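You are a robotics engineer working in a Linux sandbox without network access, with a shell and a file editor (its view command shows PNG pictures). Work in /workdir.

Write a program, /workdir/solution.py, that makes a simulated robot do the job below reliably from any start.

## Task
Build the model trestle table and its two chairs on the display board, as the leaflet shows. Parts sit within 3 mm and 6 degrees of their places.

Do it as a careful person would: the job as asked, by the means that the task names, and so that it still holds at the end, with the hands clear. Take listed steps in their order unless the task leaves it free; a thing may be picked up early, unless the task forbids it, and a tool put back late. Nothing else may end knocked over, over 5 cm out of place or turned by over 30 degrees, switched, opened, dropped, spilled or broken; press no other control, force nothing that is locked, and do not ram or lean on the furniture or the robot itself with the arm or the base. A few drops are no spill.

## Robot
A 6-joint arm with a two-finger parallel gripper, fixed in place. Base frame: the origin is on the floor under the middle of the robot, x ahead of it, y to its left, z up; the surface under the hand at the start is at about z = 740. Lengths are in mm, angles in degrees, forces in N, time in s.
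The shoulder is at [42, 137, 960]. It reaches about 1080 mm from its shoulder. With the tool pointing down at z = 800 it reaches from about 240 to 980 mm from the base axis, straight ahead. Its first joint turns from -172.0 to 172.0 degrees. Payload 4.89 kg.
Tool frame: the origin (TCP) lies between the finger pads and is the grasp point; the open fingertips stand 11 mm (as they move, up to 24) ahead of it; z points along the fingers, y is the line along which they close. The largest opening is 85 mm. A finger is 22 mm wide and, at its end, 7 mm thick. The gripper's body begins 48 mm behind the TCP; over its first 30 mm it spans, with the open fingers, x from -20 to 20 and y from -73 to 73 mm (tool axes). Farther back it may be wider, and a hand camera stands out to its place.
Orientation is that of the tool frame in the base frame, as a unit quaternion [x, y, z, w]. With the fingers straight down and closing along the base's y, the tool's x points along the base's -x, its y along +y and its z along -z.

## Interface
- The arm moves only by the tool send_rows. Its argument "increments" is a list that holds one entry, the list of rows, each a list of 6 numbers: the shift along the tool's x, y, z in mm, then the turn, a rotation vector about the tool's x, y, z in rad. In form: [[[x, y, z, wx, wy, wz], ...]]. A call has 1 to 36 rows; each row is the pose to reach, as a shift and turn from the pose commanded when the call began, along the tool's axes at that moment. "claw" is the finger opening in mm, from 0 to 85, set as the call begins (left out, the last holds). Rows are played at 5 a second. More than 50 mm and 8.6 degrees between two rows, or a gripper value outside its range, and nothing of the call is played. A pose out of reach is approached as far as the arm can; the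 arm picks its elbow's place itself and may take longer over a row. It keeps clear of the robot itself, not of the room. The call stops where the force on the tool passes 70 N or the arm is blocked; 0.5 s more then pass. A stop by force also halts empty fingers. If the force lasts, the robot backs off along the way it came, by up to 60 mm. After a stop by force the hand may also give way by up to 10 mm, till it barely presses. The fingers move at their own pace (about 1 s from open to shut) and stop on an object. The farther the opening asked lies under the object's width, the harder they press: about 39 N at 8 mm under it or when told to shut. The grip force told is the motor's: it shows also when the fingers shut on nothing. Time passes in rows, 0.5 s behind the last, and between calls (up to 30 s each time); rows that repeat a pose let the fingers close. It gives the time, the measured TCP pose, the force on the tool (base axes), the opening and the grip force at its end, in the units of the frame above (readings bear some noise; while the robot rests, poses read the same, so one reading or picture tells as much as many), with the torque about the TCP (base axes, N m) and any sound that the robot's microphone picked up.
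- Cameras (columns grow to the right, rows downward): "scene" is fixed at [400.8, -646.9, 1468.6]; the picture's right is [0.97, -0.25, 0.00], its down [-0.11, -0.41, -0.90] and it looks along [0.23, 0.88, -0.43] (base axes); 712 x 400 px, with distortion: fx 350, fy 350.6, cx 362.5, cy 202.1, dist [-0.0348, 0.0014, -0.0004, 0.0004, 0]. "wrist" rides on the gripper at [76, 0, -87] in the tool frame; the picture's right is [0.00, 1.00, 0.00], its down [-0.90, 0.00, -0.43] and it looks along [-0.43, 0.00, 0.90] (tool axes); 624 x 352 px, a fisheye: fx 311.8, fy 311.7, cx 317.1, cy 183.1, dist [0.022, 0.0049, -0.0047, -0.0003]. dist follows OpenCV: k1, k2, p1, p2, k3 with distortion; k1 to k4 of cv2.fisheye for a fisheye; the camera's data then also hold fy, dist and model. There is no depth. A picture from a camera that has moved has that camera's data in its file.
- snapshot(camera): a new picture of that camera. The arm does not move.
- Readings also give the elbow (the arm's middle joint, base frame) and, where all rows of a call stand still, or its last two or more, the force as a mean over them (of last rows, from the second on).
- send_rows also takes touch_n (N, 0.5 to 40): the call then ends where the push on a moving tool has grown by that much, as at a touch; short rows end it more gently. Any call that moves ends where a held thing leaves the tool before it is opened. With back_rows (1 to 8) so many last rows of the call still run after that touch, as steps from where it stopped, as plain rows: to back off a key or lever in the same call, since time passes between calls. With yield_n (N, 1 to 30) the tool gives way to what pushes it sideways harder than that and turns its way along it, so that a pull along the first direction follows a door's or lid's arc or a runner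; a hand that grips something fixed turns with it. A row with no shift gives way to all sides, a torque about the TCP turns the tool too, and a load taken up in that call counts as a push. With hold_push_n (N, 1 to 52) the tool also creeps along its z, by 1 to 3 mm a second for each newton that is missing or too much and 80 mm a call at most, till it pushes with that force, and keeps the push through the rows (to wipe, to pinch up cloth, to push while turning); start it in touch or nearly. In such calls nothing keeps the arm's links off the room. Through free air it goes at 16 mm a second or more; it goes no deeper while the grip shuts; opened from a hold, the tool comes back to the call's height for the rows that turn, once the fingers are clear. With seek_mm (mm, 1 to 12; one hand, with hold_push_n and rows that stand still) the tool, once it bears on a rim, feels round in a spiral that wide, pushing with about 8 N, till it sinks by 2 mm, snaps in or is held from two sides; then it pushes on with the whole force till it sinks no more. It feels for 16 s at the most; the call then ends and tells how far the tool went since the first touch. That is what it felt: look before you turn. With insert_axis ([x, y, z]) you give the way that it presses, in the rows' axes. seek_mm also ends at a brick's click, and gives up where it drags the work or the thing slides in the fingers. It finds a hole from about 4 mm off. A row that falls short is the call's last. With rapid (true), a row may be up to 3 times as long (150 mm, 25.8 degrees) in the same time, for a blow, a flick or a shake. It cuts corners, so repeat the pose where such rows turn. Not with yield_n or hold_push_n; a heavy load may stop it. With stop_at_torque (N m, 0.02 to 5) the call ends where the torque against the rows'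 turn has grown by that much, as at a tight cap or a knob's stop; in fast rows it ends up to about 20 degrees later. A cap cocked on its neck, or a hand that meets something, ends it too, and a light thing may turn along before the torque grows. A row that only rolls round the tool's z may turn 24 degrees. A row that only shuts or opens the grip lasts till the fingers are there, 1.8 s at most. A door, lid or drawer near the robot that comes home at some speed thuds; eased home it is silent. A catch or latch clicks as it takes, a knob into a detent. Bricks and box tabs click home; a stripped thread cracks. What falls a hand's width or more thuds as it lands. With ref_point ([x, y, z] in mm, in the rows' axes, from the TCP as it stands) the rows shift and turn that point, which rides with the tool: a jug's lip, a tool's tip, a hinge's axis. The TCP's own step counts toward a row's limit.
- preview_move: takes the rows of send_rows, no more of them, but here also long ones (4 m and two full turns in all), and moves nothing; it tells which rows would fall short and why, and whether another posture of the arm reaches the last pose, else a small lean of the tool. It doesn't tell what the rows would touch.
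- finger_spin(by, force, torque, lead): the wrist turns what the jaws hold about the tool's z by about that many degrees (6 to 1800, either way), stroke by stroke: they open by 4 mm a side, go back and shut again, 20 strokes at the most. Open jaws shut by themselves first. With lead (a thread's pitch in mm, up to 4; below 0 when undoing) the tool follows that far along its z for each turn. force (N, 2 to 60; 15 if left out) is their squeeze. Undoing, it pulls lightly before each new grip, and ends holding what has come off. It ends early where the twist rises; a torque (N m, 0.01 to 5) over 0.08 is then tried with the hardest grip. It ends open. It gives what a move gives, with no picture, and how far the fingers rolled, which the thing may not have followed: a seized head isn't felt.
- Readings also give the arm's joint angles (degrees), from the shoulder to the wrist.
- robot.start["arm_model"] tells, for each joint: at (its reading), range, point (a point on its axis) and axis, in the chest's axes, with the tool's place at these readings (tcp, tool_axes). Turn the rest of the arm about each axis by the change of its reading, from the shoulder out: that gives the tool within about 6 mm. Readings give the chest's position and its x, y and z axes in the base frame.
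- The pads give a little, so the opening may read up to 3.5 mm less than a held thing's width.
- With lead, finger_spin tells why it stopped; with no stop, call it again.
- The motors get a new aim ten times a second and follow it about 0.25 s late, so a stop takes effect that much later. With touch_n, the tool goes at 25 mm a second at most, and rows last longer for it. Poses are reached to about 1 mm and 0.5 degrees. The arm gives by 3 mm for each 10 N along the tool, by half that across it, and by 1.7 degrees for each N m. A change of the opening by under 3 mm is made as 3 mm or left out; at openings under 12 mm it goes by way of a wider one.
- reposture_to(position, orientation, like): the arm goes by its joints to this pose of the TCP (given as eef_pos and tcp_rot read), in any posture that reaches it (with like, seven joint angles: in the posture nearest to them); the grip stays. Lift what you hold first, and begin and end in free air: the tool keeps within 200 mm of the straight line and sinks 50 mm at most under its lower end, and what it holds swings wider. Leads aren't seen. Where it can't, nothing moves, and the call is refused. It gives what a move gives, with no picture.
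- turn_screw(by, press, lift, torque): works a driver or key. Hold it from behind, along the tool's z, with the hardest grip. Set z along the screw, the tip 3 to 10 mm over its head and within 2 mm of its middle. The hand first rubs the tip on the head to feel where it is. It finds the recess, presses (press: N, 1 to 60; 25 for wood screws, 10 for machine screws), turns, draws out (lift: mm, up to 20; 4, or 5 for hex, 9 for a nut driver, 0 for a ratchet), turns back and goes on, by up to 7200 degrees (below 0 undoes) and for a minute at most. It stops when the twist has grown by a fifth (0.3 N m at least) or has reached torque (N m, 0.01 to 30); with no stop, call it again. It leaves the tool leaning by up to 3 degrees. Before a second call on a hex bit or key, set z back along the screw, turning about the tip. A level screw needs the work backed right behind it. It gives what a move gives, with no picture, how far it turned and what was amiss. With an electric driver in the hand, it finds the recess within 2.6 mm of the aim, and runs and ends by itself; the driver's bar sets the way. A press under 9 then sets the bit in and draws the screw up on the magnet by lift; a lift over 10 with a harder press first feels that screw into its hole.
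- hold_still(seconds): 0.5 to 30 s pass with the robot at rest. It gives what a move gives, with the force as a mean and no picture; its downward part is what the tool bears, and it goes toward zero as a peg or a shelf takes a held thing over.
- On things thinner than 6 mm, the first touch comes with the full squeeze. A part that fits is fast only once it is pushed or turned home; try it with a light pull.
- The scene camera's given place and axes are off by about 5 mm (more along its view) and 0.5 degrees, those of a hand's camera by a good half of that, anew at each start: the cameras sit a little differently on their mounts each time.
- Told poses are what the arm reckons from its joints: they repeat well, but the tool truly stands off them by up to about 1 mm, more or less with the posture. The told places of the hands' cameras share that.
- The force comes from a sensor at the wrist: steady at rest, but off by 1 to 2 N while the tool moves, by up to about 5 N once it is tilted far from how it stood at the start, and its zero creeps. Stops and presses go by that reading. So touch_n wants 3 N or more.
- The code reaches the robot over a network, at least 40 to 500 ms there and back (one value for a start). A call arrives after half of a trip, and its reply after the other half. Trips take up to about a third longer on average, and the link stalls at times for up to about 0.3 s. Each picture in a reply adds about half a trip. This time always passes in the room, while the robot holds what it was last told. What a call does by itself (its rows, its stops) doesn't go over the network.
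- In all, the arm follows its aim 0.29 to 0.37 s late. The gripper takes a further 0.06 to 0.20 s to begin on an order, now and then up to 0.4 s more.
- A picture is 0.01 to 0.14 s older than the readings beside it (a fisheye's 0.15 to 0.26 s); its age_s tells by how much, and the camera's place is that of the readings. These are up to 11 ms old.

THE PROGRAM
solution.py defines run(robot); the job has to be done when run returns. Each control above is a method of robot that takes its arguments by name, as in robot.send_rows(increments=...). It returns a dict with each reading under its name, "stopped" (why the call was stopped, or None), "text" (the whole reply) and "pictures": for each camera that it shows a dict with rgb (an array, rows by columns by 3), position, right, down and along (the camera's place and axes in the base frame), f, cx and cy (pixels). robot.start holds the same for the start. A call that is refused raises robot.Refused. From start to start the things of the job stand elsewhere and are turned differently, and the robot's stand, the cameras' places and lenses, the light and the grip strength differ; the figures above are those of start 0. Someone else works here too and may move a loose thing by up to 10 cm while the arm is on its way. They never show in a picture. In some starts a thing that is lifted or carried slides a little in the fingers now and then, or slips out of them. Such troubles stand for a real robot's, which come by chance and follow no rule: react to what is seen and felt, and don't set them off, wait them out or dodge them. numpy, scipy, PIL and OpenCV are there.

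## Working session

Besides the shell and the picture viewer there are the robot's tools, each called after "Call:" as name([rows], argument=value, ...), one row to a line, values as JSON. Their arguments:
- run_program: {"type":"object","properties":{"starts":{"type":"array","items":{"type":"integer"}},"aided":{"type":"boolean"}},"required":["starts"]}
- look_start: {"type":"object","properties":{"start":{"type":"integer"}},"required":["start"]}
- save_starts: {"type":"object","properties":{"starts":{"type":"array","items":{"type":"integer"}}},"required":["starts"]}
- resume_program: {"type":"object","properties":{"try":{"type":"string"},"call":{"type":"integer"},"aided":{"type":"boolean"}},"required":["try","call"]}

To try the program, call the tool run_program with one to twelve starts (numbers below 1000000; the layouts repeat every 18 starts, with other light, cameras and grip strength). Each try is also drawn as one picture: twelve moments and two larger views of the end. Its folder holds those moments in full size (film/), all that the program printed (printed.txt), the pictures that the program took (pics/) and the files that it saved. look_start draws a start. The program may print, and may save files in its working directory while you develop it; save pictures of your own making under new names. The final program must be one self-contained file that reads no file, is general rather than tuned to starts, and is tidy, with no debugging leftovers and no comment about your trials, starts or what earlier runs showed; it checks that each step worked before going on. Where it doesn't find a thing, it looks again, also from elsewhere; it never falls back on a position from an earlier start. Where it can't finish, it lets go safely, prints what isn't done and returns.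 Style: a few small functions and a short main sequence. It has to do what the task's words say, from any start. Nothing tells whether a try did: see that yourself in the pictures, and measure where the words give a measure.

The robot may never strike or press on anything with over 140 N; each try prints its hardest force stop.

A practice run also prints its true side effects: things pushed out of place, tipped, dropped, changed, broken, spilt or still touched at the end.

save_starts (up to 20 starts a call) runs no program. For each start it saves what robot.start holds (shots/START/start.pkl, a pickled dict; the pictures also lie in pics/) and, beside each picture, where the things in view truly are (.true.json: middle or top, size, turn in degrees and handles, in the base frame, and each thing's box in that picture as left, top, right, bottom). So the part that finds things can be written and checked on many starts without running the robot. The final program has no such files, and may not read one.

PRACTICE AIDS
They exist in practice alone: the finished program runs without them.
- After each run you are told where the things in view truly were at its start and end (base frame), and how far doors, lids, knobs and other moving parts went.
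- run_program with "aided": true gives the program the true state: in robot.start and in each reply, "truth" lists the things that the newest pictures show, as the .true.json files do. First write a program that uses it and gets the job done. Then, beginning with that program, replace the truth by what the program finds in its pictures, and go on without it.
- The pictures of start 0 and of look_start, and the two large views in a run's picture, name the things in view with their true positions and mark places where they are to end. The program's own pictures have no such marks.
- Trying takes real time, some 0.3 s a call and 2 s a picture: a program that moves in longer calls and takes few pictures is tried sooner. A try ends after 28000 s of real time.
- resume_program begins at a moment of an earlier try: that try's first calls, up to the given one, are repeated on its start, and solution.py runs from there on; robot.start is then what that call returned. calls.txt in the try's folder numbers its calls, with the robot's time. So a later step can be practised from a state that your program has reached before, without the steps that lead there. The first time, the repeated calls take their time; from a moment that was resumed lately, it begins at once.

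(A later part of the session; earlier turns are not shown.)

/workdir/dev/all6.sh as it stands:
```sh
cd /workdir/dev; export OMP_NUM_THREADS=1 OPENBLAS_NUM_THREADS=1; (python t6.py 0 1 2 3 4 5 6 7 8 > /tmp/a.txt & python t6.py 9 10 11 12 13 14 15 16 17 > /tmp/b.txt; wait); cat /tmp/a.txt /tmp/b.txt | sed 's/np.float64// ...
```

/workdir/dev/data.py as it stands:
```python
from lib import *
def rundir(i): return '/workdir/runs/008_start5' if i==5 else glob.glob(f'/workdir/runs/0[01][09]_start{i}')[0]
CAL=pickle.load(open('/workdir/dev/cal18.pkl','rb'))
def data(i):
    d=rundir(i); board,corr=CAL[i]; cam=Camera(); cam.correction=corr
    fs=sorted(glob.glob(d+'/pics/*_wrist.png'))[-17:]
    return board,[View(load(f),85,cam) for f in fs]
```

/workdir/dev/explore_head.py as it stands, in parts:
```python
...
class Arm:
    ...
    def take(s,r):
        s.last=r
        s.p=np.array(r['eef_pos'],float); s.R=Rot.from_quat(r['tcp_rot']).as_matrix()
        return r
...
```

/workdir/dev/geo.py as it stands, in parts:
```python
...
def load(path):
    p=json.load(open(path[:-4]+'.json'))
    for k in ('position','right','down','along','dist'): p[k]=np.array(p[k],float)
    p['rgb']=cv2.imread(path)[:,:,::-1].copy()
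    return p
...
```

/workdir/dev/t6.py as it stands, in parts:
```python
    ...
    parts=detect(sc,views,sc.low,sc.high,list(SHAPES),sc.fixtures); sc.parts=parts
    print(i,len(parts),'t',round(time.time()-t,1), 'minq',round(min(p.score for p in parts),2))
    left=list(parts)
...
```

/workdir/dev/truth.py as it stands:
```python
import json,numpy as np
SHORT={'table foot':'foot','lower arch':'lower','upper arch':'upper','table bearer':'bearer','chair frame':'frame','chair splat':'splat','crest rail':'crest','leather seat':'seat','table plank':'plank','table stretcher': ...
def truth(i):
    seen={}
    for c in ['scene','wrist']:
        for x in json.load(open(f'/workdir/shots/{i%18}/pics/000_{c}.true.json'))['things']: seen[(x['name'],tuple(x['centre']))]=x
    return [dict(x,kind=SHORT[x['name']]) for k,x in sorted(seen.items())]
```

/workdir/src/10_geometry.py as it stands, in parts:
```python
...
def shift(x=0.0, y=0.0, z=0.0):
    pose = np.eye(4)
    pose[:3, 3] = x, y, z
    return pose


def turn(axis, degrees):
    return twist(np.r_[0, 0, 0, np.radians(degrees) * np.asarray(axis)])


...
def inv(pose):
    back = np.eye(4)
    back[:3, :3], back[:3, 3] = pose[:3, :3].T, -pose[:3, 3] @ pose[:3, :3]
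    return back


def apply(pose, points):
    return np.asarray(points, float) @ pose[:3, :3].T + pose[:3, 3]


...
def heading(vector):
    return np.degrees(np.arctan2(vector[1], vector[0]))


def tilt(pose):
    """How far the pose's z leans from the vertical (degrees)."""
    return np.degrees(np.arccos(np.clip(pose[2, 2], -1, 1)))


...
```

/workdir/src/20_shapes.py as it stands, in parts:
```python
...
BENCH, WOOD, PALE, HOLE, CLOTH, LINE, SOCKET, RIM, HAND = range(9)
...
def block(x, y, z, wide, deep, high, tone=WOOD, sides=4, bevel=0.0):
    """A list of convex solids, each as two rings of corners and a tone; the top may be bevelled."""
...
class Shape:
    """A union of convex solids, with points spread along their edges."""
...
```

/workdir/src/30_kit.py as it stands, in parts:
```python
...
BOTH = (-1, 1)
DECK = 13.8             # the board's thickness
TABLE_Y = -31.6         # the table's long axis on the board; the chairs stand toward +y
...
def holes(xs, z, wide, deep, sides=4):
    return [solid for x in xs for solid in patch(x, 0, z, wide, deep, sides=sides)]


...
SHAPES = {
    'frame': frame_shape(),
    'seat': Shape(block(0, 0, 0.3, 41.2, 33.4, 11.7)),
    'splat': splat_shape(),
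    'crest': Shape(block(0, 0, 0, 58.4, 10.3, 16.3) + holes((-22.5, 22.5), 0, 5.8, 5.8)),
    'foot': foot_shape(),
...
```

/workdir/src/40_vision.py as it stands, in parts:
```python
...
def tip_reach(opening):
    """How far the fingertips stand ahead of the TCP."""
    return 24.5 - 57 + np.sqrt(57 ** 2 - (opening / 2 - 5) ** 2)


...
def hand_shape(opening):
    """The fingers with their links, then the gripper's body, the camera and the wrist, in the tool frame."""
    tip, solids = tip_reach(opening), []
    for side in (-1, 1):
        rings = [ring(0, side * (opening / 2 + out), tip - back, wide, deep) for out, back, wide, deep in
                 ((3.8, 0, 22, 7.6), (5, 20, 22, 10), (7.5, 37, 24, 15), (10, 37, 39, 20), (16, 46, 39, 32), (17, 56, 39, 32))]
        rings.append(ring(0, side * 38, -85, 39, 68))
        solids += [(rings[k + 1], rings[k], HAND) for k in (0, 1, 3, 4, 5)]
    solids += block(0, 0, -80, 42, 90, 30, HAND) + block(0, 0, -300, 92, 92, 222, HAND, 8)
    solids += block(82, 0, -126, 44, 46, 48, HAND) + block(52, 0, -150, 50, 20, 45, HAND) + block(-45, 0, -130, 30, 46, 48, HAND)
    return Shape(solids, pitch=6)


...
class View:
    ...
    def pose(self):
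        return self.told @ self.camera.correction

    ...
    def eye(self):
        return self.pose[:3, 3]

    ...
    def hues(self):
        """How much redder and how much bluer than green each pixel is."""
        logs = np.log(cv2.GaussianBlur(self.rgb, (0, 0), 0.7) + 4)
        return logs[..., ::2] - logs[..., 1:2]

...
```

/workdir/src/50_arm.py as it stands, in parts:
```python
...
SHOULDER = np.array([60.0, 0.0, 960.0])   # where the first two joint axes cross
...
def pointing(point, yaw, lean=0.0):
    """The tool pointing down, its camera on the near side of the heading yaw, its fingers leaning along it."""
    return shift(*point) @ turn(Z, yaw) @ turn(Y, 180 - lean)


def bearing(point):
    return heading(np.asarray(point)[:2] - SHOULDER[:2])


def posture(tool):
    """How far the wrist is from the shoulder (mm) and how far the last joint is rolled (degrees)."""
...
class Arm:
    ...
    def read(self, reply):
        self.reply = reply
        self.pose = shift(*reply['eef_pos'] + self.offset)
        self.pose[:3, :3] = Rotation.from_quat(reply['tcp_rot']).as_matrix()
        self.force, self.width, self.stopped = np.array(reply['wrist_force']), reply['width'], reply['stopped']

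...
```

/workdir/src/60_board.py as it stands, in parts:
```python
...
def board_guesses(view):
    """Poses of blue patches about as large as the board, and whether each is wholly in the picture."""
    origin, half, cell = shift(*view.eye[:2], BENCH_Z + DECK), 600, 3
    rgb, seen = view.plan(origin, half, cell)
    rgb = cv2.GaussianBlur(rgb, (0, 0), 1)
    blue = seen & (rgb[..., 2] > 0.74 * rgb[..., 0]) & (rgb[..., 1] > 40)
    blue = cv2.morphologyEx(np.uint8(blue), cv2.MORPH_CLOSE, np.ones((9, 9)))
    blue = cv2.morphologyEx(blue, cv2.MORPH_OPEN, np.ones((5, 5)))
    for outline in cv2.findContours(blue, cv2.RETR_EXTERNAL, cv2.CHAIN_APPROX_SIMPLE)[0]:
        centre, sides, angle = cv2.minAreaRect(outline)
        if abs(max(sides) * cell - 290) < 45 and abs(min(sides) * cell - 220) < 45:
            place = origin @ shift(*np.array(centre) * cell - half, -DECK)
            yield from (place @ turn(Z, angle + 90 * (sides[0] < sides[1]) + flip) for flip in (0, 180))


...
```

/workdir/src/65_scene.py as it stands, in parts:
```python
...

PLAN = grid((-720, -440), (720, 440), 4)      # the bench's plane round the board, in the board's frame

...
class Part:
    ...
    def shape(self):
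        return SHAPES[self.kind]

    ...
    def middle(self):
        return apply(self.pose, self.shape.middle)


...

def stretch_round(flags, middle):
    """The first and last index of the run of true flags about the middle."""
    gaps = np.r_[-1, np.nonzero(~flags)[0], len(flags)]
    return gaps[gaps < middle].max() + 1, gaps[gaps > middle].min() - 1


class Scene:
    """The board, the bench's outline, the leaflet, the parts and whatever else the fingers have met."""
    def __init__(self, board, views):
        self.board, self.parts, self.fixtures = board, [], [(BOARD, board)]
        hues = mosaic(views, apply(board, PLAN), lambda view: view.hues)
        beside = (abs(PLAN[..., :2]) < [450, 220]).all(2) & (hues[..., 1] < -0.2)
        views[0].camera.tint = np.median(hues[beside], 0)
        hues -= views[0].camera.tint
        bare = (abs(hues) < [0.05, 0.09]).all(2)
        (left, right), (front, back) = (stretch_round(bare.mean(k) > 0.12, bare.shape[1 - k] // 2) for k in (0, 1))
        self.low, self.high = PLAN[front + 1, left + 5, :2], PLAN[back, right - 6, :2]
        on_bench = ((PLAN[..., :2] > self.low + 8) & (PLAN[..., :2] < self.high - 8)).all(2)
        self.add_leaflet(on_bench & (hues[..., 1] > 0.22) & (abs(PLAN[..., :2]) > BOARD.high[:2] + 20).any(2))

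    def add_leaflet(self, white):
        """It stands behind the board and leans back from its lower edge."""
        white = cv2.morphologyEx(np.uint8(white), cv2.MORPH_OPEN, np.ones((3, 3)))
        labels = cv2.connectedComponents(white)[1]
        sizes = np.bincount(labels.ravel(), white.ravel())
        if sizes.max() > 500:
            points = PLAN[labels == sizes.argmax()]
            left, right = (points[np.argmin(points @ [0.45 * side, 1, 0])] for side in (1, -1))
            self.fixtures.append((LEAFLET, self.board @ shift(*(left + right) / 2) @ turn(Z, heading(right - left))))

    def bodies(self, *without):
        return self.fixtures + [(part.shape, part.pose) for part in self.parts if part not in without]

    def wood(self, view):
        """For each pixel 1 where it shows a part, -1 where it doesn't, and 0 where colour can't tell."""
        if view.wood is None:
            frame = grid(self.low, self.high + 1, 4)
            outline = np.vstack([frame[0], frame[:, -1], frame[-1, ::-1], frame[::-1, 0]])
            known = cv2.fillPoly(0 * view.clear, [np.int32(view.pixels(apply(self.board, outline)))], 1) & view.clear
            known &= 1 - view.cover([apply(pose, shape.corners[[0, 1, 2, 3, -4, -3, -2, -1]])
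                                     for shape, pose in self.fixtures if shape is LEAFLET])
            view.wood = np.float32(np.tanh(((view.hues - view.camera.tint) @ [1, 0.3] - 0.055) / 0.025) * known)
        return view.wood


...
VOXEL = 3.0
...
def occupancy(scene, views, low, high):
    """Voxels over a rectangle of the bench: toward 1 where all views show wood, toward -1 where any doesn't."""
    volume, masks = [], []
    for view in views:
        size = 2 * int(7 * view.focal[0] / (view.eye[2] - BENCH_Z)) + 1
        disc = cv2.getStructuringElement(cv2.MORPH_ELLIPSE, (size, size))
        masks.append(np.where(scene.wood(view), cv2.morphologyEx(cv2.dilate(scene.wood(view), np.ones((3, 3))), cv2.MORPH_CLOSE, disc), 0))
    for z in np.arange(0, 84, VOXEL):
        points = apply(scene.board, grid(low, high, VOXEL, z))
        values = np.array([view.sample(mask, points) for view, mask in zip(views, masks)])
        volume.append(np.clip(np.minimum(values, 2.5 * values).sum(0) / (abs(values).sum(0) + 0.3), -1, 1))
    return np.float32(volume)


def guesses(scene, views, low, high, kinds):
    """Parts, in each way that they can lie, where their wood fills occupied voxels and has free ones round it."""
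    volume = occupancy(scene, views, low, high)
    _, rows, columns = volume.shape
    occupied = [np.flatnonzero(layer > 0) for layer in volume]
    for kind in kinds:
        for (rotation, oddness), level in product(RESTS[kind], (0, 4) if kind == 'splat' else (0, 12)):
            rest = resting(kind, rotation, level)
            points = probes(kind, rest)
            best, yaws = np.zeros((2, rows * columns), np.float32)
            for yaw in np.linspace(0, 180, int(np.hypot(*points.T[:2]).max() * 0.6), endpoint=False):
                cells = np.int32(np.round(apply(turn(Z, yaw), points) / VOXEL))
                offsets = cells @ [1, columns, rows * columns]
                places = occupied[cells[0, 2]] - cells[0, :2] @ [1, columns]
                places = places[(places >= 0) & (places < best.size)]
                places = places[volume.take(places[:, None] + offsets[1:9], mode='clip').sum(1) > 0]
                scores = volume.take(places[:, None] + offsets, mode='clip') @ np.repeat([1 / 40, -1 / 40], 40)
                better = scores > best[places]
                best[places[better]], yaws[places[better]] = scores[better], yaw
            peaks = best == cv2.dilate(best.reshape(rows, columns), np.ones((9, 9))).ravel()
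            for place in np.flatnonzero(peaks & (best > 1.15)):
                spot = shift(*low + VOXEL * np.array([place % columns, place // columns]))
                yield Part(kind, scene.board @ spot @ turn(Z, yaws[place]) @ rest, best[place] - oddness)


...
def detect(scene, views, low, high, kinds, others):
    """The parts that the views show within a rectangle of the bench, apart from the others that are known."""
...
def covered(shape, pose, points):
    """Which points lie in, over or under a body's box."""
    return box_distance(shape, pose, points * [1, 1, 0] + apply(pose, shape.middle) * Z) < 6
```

View /tmp/o.png

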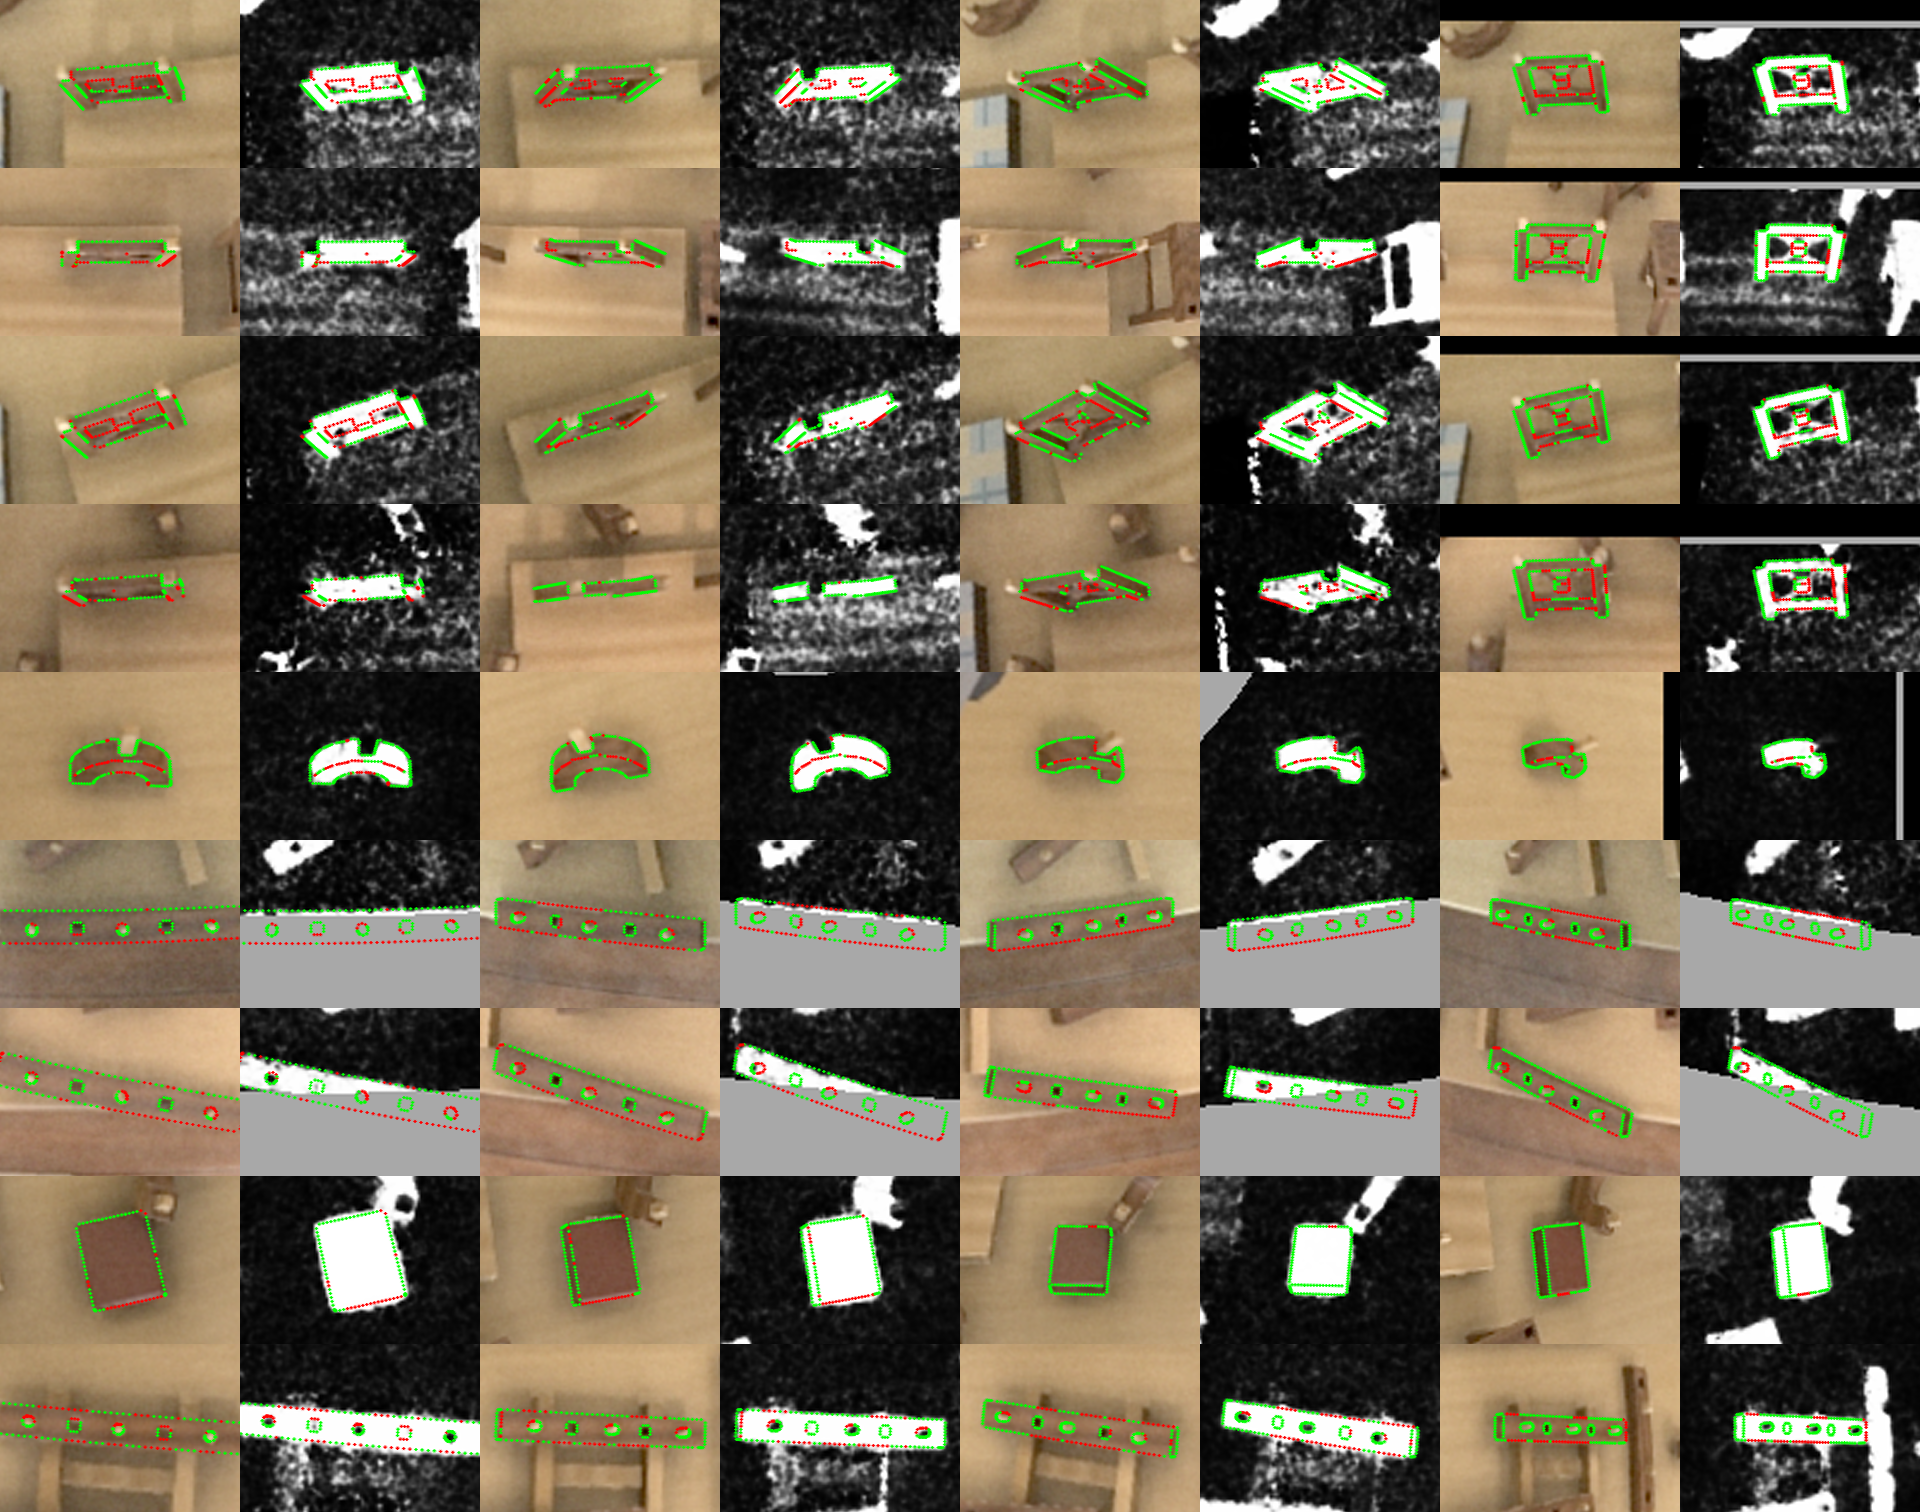

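```bash
cd /workdir && python - <<'E'
s=open('src/65_scene.py').read()
old=s[s.index("        masks.append(np.where("):s.index("    for z in np.arange(0, 84, VOXEL):")]
new='''        sure = np.float32(cv2.blur(scene.wood(view), (3, 3)) > 0.5)
        whole = cv2.morphologyEx(cv2.dilate(sure, np.ones((3, 3))), cv2.MORPH_CLOSE, disc)
        masks.append(np.where(scene.wood(view), 0.6 * sure + 1.4 * whole - 1, 0))
'''
s=s.replace(old,new)
s=s.replace("np.clip(np.minimum(values, 2.5 * values).sum(0) / (abs(values).sum(0) + 0.3), -1, 1)","np.clip(np.minimum(values, 2 * values).sum(0) / ((values != 0).sum(0) + 0.1), -1, 1)")
s=s.replace("""                scores = volume.take(places[:, None] + offsets, mode='clip') @ np.repeat([1 / 40, -1 / 40], 40)
""","""                values = volume.take(places[:, None] + offsets, mode='clip').reshape(-1, 2, 40)
                scores = (values.sum(2) / (0.75 * (values != 0).sum(2) + 10)) @ [1, -1]
""")
s=s.replace("best > 1.15","best > 1.0")
s=s.replace("(720, 440), 4)","(720, 440), 2.5)").replace("PLAN[front + 1, left + 5, :2], PLAN[back, right - 6, :2]","PLAN[front + 1, left + 8, :2], PLAN[back, right - 9, :2]").replace("> 0.12, bare","> 0.2, bare").replace("sizes.max() > 500","sizes.max() > 1500").replace("MORPH_OPEN, np.ones((3, 3)))\n        labels","MORPH_OPEN, np.ones((5, 5)))\n        labels")
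s=s.replace("points * [1, 1, 0] + apply(pose, shape.middle) * Z) < 6","points * [1, 1, 0] + apply(pose, shape.middle) * Z) < 5")
open('src/65_scene.py','w').write(s)
s=open('dev/t6.py').read()
s=s.replace("print(i,len(parts),","print(i,sc.low,len(parts),")
open('dev/t6.py','w').write(s)
E
bash dev/all6.sh
```

```text
0 [-577.5 -260. ] 20 t 18.9 minq 0.45
1 [-577.5 -260. ] 20 t 17.2 minq 0.48
    bearer [287, 469, 748.0] 0 -> bearer 11 dyaw 0 tilt 94 0.49
2 [-577.5 -260. ] 20 t 18.5 minq 0.54
3 [-577.5 -260. ] 20 t 17.0 minq 0.44
4 [-195. -260.] 14 t 14.9 minq 0.39
    seat [426, -584, 747.0] 0 -> crest 18 dyaw -87 tilt 93 0.39
    lower [872, -434, 766.0] 0 -> bearer 321 dyaw -88 tilt 10 0.62
    upper [466, -590, 761.0] 16 -> crest 30 dyaw -33 tilt 93 0.39
    extra [('crest', ([476., -23.,   5.]), (0.39))] 1
5 [-577.5 -260. ] 20 t 18.0 minq 0.5
    bearer [241, 535, 748.0] 90 -> bearer 9 dyaw -26 tilt 89 0.65
9 [  -7.5 -260. ] 16 t 13.9 minq 0.5
    bearer [395, 378, 748.0] 0 -> crest 34 dyaw 0 tilt 83 0.59
    extra [('crest', ([  26., -250.,    4.]), (0.59))] 1
10 [  -5. -260.] 15 t 12.9 minq 0.58
    bearer [366, 334, 748.0] 0 -> bearer 78 dyaw -5 tilt 3 0.65
    extra [] 0
11 [ -10. -260.] 15 t 11.8 minq 0.58
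    bearer [241, 549, 748.0] 0 -> upper 253 dyaw -63 tilt 1 0.75
    extra [] 0
12 [-577.5 -260. ] 20 t 17.4 minq 0.39
13 [-400. -260.] 18 t 21.1 minq 0.55
    extra [] 2
14 [  10. -260.] 15 t 11.1 minq 0.57
    bearer [360, 477, 757.0] 8 -> foot 227 dyaw 71 tilt 0 0.78
    extra [] 0
15 [ -30. -260.] 14 t 11.1 minq 0.59
    bearer [284, 421, 760.0] 0 -> foot 346 dyaw -6 tilt 1 0.7
    bearer [336, 440, 760.0] 0 -> foot 331 dyaw -9 tilt 1 0.7
    extra [] 0
16 [ -85. -260.] 17 t 12.7 minq 0.4
    bearer [400, 222, 748.0] 0 -> crest 14 dyaw 2 tilt 1 0.4
    extra [('crest', ([  73., -250.,    6.]), (0.56))] 1
17 [  15. -260.] 15 t 13.1 minq 0.5
    bearer [300, 544, 755.0] 6 -> foot 397 dyaw -38 tilt 3 0.7
    extra [] 0Traceback (most recent call last):
  File "/workdir/dev/t6.py", line 9, in <module>
    parts=detect(sc,views,sc.low,sc.high,list(SHAPES),sc.fixtures); sc.parts=parts
  File "src/65_scene.py", line 200, in detect
  File "src/65_scene.py", line 117, in guesses
  File "src/65_scene.py", line 105, in occupancy
  File "src/65_scene.py", line 69, in wood
IndexError: index -1 is out of bounds for axis 1 with size 0
```

```bash
cd /workdir && python - <<'E'
s=open('src/65_scene.py').read()
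old=s[s.index("        bare = (abs(hues)"):s.index("        on_bench = ")]
new='''        front, back = stretch_round((redness(hues) > 0).mean(1) < 0.6)
        left, right = stretch_round((abs(hues[front:back]) < [0.05, 0.09]).all(2).mean(0) > 0.08)
        self.low, self.high = PLAN[front, left + 8, :2], PLAN[back, right - 9, :2]
'''
s=s.replace(old,new)
s=s.replace('''def stretch_round(flags, middle):
    """The first and last index of the run of true flags about the middle."""
    gaps = np.r_[-1, np.nonzero(~flags)[0], len(flags)]
    return gaps[gaps < middle].max() + 1, gaps[gaps > middle].min() - 1
''','''def longest_run(flags):
    """The first and last index of the longest run of true flags."""
    gaps = np.r_[-1, np.flatnonzero(~flags), len(flags)]
    k = np.diff(gaps).argmax()
    return gaps[k] + 1, gaps[k + 1] - 1


def redness(hues):
    """Above zero for the kit's wood and leather; the hues are counted from the bench's."""
    return hues @ [1, 0.3] - 0.055
''').replace("stretch_round","longest_run").replace("np.tanh(((view.hues - view.camera.tint) @ [1, 0.3] - 0.055) / 0.025)","np.tanh(redness(view.hues - view.camera.tint) / 0.025)")
open('src/65_scene.py','w').write(s)
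E
bash dev/all6.sh
```

```text
0 [-580.  -267.5] 20 t 17.3 minq 0.45
1 [-580.  -267.5] 20 t 17.1 minq 0.48
2 [-577.5 -267.5] 20 t 17.0 minq 0.54
3 [-580.  -267.5] 20 t 15.9 minq 0.46
4 [-582.5 -267.5] 20 t 17.1 minq 0.59
5 [-580.  -267.5] 20 t 15.6 minq 0.5
6 [-577.5 -267.5] 20 t 16.5 minq 0.49
7 [-577.5 -267.5] 20 t 16.3 minq 0.41
8 [-577.5 -267.5] 21 t 18.9 minq 0.38
    extra [] 5
9 [-580.  -267.5] 20 t 17.6 minq 0.41
10 [-587.5 -267.5] 20 t 17.9 minq 0.45
11 [-580.  -267.5] 20 t 15.6 minq 0.5
12 [-580.  -267.5] 20 t 16.5 minq 0.39
13 [-577.5 -267.5] 20 t 16.7 minq 0.49
14 [-592.5 -267.5] 20 t 16.3 minq 0.51
15 [-580.  -267.5] 20 t 16.7 minq 0.45
16 [-577.5 -267.5] 20 t 16.1 minq 0.44
    bearer [400, 222, 748.0] 0 -> foot 9 dyaw -25 tilt 100 0.45
17 [-580.  -267.5] 20 t 16.9 minq 0.51
```

```bash
cd /workdir
mkdir -p dev/parts && cp /tmp/parts*.pkl dev/parts/
cat >> src/30_kit.py <<'E'
COUNTS = {kind: {'stretcher': 1, 'plank': 3}.get(kind, 2) for kind in SHAPES}

# How far each kind sinks over its pegs, or into its holes.
SINK = {'frame': 5.0, 'seat': 3.5, 'splat': 8.0, 'crest': 7.5, 'foot': 8.5,
        'lower': 8.0, 'stretcher': 22.0, 'upper': 13.6, 'bearer': 8.0, 'plank': 8.5}


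def along(stations, z, deep, high):
    return [(1, (x, 0, z), (24, deep, high), abs(x) / max(stations) * 2.5) for x in np.unique(np.outer(stations, BOTH))]


# Boxes by which each kind can be gripped: the axis along which the fingers close, middle, size and a cost.
HANDLES = {
    'frame': [(0, (0, 0, 51.6), (55.4, 53.4, 10.8), 0), (1, (0, 0, 51.6), (55.4, 53.4, 10.8), 0.7)],
    'seat': [(0, (0, 0, 7), (43, 35, 12), 0.3), (1, (0, 0, 7), (43, 35, 12), 0)],
    'splat': [(0, (0, 0, 43), (51.8, 6.6, 29), 0)],
    'crest': [(0, (0, 0, 8.2), (58.4, 10.3, 16.3), 0), (1, (0, 0, 8.2), (30, 10.3, 16.3), 1)],
    'foot': along((0, 12, 24, 36), 6, 17.4, 12) + [(2, (0, 0, 6), (16, 17.4, 12), 1)],
    'lower': [(1, (0, 0, 23), (24, 13.7, 13.4), 0), (0, (0, 0, 42), (8.2, 6.2, 18), 2), (0, (0, 0, 4), (59.2, 13.7, 8), 2)],
    'stretcher': along((0, 15, 30, 45), 4.2, 17.8, 8.4) + [(2, (0, 0, 4.2), (24, 17.8, 8.4), 1)],
    'upper': [(1, (0, 0, 8), (30, 13.7, 16), 0), (0, (0, 0, 25), (59.4, 13.7, 9.4), 1)],
    'bearer': along((0, 12, 24, 36, 48), 4.3, 15.9, 8.6) + [(2, (23 * side, 0, 4.3), (16, 15.9, 8.6), 1) for side in BOTH],
    'plank': along((0, 20, 40, 60, 80, 100), 4.2, 43.7, 8.4),
}
E
cat > src/70_plan.py <<'E'


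# ---------------------------------------------------------------- choosing a grip

class Relief:
    """How high things stand on the bench, on a 1 mm grid, widened by several safety margins."""
    MARGINS = (2, 4, 9, 20)
    LOW, SIZE = np.array([-900, -600]), np.array([1800, 1200])

    def __init__(self, scene, bodies):
        self.to_grid = shift(*-self.LOW) @ inv(scene.board)
        top = np.full(self.SIZE[::-1], 300, np.float32)
        for beyond, height in ((130, 70), (50, 0)):
            (left, _), (right, back) = np.int32([scene.low - self.LOW - beyond, scene.high - self.LOW + beyond])
            top[:back - beyond, max(left, 0):right] = height
        solids = [apply(self.to_grid @ pose, corners) for shape, pose in bodies for corners in shape.rings]
        for corners in sorted(solids, key=lambda corners: corners[:, 2].max()):
            cv2.fillConvexPoly(top, cv2.convexHull(np.int32(16 * corners[:, :2])), max(0.0, corners[:, 2].max()), shift=4)
        self.layers = np.array([cv2.dilate(top, np.ones((2 * margin - 1,) * 2)) for margin in self.MARGINS])

    def rise(self, pose, points, margin):
        """How far the points must be raised to be clear; margin is an index, for all of them or for each."""
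        points = apply(self.to_grid @ pose, points)
        x, y = np.clip(np.int32(points[:, :2] + 0.5), 0, self.SIZE - 1).T
        return (self.layers[margin, y, x] - points[:, 2] + 3 * (margin > 0)).max()


@lru_cache(maxsize=None)
def sweep(shut, opening):
    """Points of the hand as it comes in open and shuts, and the margin that each needs."""
    points = np.vstack([hand_shape(shut).points] + [hand_shape(opening).points - back * Z for back in (0, 15, 35)])
    points = points[points[:, 2] > -260]
    return points, np.int32(points[:, 2] < -30)


@dataclass
class Plan:
    grip: np.ndarray           # the tool in the part's frame
    width: float
    opening: float
    cost: float
    goal: np.ndarray = None    # where the part goes
    short: float = 0.0         # how far above that the fingers have to let go


def grips(part):
    """All the ways to take the part as it lies, whether or not there is room."""
    for axis, middle, size, cost in HANDLES[part.kind]:
        closing, size = np.eye(3)[axis], np.array(size)
        face = np.array(list(product(np.linspace(-0.45, 0.45, 10), repeat=3))) * size * (1 - closing)
        for angle in range(0, 360, 5):
            ahead = apply(turn(closing, angle), Y if axis == 2 else -Z)
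            if (part.pose[:3, :3] @ ahead)[2] > -0.5:
                continue
            across, extent = np.cross(closing, ahead), min(abs(ahead) @ size / 2, 16)
            for bite in np.arange(3 - extent, extent + 2.1, 1.0 if extent < 7 else 2.0):
                area = np.mean((abs(face @ across) < 11) & (face @ ahead < bite)) * size.prod() / size[axis]
                for side in BOTH * int(area > 45):
                    grip = shift(*middle + ahead * (bite - tip_reach(size[axis])))
                    grip[:3, :3] = np.transpose([side * across, side * closing, ahead])
                    yield Plan(grip, size[axis], 0, cost + 250 / area)


def strain(tool, lift):
    """A cost for the arm's posture at this pose and so far above it; infinite out of reach."""
    (low, roll), (high, _) = posture(tool), posture(shift(z=lift) @ tool)
    if max(low, high) > 812 or low < 300 or abs(roll) > 150:
        return np.inf
    return tilt(tool @ turn(X, 180)) / 20 + (roll / 130) ** 2 + max(0, low - 795) / 15


def picks(part, relief):
    """The grips that the arm can reach and that leave room for the hand, best first."""
    plans = []
    for plan in grips(part):
        tool = part.pose @ plan.grip
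        cost = plan.cost + strain(tool, 20)
        for play in (14, 8) if np.isfinite(cost) else ():
            opening = min(85, plan.width + play)
            points, margin = sweep(round(plan.width), round(opening))
            if relief.rise(tool, points, margin) < -1.2:
                tight = (play < 14) + 0.7 * (relief.rise(tool, points, margin + 1) > 3)
                plans.append(Plan(plan.grip, plan.width, opening, cost + tight))
                break
    return sorted(plans, key=lambda plan: plan.cost)


def plan_move(part, plans, goals, relief, spare):
    """The best of the plans for one of the goals (pose, cost), with the fingers stopping up to spare mm short."""
    best = None
    for plan, (goal, cost) in product(plans, goals):
        if best is None or plan.cost + cost < best.cost:
            tool = goal @ plan.grip
            cost += plan.cost + strain(tool, SINK[part.kind] + 20)
            if cost < (best.cost if best else np.inf):
                points, margin = sweep(round(plan.width), round(plan.width + RELEASE))
                short = max(0.0, relief.rise(tool, points, margin) + 1)
                cost += 0.4 * short + 0.5 * (relief.rise(tool, points, margin + 1) > 3 + short)
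                if short <= spare and cost < (best.cost if best else np.inf):
                    best = Plan(plan.grip, plan.width, plan.opening, cost, goal, short)
    return best


RELEASE = 7.0


# ---------------------------------------------------------------- the leaflet's steps

@dataclass(eq=False)
class Step:
    """One part's place: on the board or one earlier part, or else across two earlier parts."""
    kind: str
    offset: np.ndarray
    on: tuple = ()
    part: Part = None

    def goal(self, board):
        """The upright pose for the part, from where the parts under it truly stand."""
        poses = [step.part.pose @ self.offset for step in self.on] or [board @ self.offset]
        if len(poses) == 1:
            return shift(*poses[0][:3, 3]) @ turn(Z, heading(poses[0][:3, 0]))
        return shift(*(poses[0] + poses[1])[:3, 3] / 2) @ turn(Z, heading((poses[1] - poses[0])[:3, 3]))

    def goals(self, board):
        return [(self.goal(board) @ turn(Z, flip), 0.0) for flip in ((0,) if self.kind == 'frame' else (0, 180))]


def leaflet_steps():
    def each(kind, offset, under):
        return [Step(kind, offset, (step,)) for step in under]

    frames = [Step('frame', shift(58 * side, 74.8, DECK - 5)) for side in BOTH]
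    splats = each('splat', shift(0, 21.15, 49), frames)
    feet = [Step('foot', shift(78 * side, TABLE_Y, DECK) @ turn(Z, 90)) for side in BOTH]
    lowers = each('lower', shift(z=12), feet)
    uppers = each('upper', shift(z=38.2), lowers)
    bearers = each('bearer', shift(z=29.7), uppers)
    return (frames + each('seat', shift(0, -3.95, 53.5), frames) + splats + each('crest', shift(z=57.5), splats)
            + feet + lowers + [Step('stretcher', shift(z=29.8), tuple(lowers))] + uppers + bearers
            + [Step('plank', shift(46.2 * k, 0, 8.6), tuple(bearers)) for k in (0, 1, -1)])
E
python - <<'E'
s=open('/workdir/src/40_vision.py').read()
s=s.replace("    return Shape(solids, pitch=6)","    return Shape(solids + block(0, 0, -300, 124, 124, 115, HAND, 8), pitch=3.5)")
open('/workdir/src/40_vision.py','w').write(s)
E
cat > dev/t11.py <<'E'
from data import *
print([round(posture(pointing([600,400,800],bearing([600,400])+d))[1]) for d in (0,40,-40)])
for i in map(int,sys.argv[1:]):
    board,views=data(i); sc=Scene(board,views[7:]); t=time.time()
    sc.parts=[Part(*p) for p in pickle.load(open(f'parts/parts{i}.pkl','rb'))]
    for p in sc.parts:
        if tilt(p.pose)<6 or p.kind in('bearer','stretcher') and abs(p.pose[2,0])<.05 and tilt(p.pose)<15:
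            z=p.middle[2]-p.shape.middle[2]-740; z=0 if z<2.5 else 4 if p.kind=='splat' else 12 if z>9.5 else z
            if p.kind not in('splat','bearer','plank','stretcher'): z=0
            p.pose=shift(*p.pose[:2,3],740+z)@turn(Z,heading(p.pose[:3,0]))
    out=[]
    for st in leaflet_steps():
        opts=[]
        for p in sc.parts:
            if p.kind==st.kind and not p.built:
                R=Relief(sc,sc.bodies(p)); P=picks(p,R); opts.append((plan_move(p,P,st.goals(board),R,5 if st.kind=='plank' else 0),p,P))
        if not opts: out.append(f'{st.kind}:MISSING'); p=Part(st.kind,np.eye(4)); sc.parts.append(p); pl=None
        else:
            pl,p,P=min(opts,key=lambda o:o[0].cost if o[0] else 1e3-len(o[2]))
            if pl is None: out.append(f'{st.kind}:NONE({len(P)} picks, r={np.linalg.norm((p.middle-SHOULDER)[:2]):.0f}, tilt {tilt(p.pose):.0f})')
            else:
                a,b=[round(tilt(q@pl.grip@turn(X,180))) for q in (p.pose,pl.goal)]
                if max(a,b)>6 or pl.cost>4.2 and st.kind!='plank' or pl.cost>6: out.append(f'{st.kind}:c{pl.cost:.1f} w{pl.width:.0f}+{pl.opening-pl.width:.0f} lean{a}/{b}'+(f' x{pl.grip[0,3]:.0f}' if st.kind in('plank','bearer','foot') else ''))
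        p.pose=st.goal(board); p.built=True; st.part=p
    print(i,round(time.time()-t),'; '.join(out),flush=True)
E
cd dev; export OMP_NUM_THREADS=1 OPENBLAS_NUM_THREADS=1; (python t11.py 0 1 2 3 4 5 6 7 8 > /tmp/a.txt & python t11.py 9 10 11 12 13 14 15 16 17 > /tmp/b.txt; wait); cat /tmp/a.txt /tmp/b.txt
```

```text
[-12, -52, 28]
0 50 upper:c5.2 w59+14 lean20/20
1 45 seat:c4.9 w43+14 lean15/15; seat:c5.0 w35+14 lean15/15; bearer:c1.9 w16+14 lean9/0 x0; plank:c6.6 w44+14 lean0/0 x-40
2 42 frame:c3.1 w55+14 lean20/20; upper:c3.4 w14+14 lean20/20; upper:NONE(0 picks, r=902, tilt 0); bearer:c2.0 w16+14 lean10/0 x0
3 48 lower:c6.4 w8+14 lean15/15
4 35 seat:c8.1 w43+14 lean30/30; lower:c6.7 w8+14 lean10/10; upper:c1.6 w14+14 lean11/5; plank:c7.3 w44+14 lean0/0 x80; plank:NONE(168 picks, r=1011, tilt 0)
5 43 frame:c4.2 w53+14 lean20/20; seat:c3.4 w43+14 lean10/10; bearer:NONE(283 picks, r=565, tilt 90)
6 44 upper:c4.8 w14+14 lean5/5; upper:c7.8 w59+14 lean3/90
7 44 frame:c3.1 w53+14 lean10/10; seat:c4.9 w35+14 lean20/20; upper:c9.3 w59+14 lean12/85; bearer:c1.6 w16+14 lean7/0 x0
8 44 lower:c5.7 w8+14 lean10/10; upper:c2.1 w14+14 lean19/0; plank:c6.9 w44+14 lean0/0 x40
[-12, -52, 28]
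9 45 seat:c7.4 w35+14 lean35/35; crest:NONE(0 picks, r=901, tilt 0); upper:c4.4 w14+14 lean25/25; upper:c4.8 w59+14 lean15/15
10 50 frame:c2.8 w55+14 lean15/15; seat:c4.4 w43+14 lean15/15; upper:c1.8 w14+14 lean14/0
11 41 seat:c3.9 w35+14 lean10/10; bearer:c8.3 w16+8 lean10/10 x52
12 48 frame:c2.1 w55+14 lean10/10; crest:c3.6 w58+14 lean15/15; bearer:NONE(148 picks, r=400, tilt 89)
13 49 
14 39 lower:c2.3 w14+14 lean15/15; bearer:c2.2 w16+14 lean10/0 x0; bearer:c2.5 w16+14 lean13/10 x3
15 47 
16 46 lower:c2.3 w14+14 lean10/10; bearer:MISSING
17 43 seat:NONE(0 picks, r=1046, tilt 0); plank:c6.2 w44+14 lean0/0 x0
```

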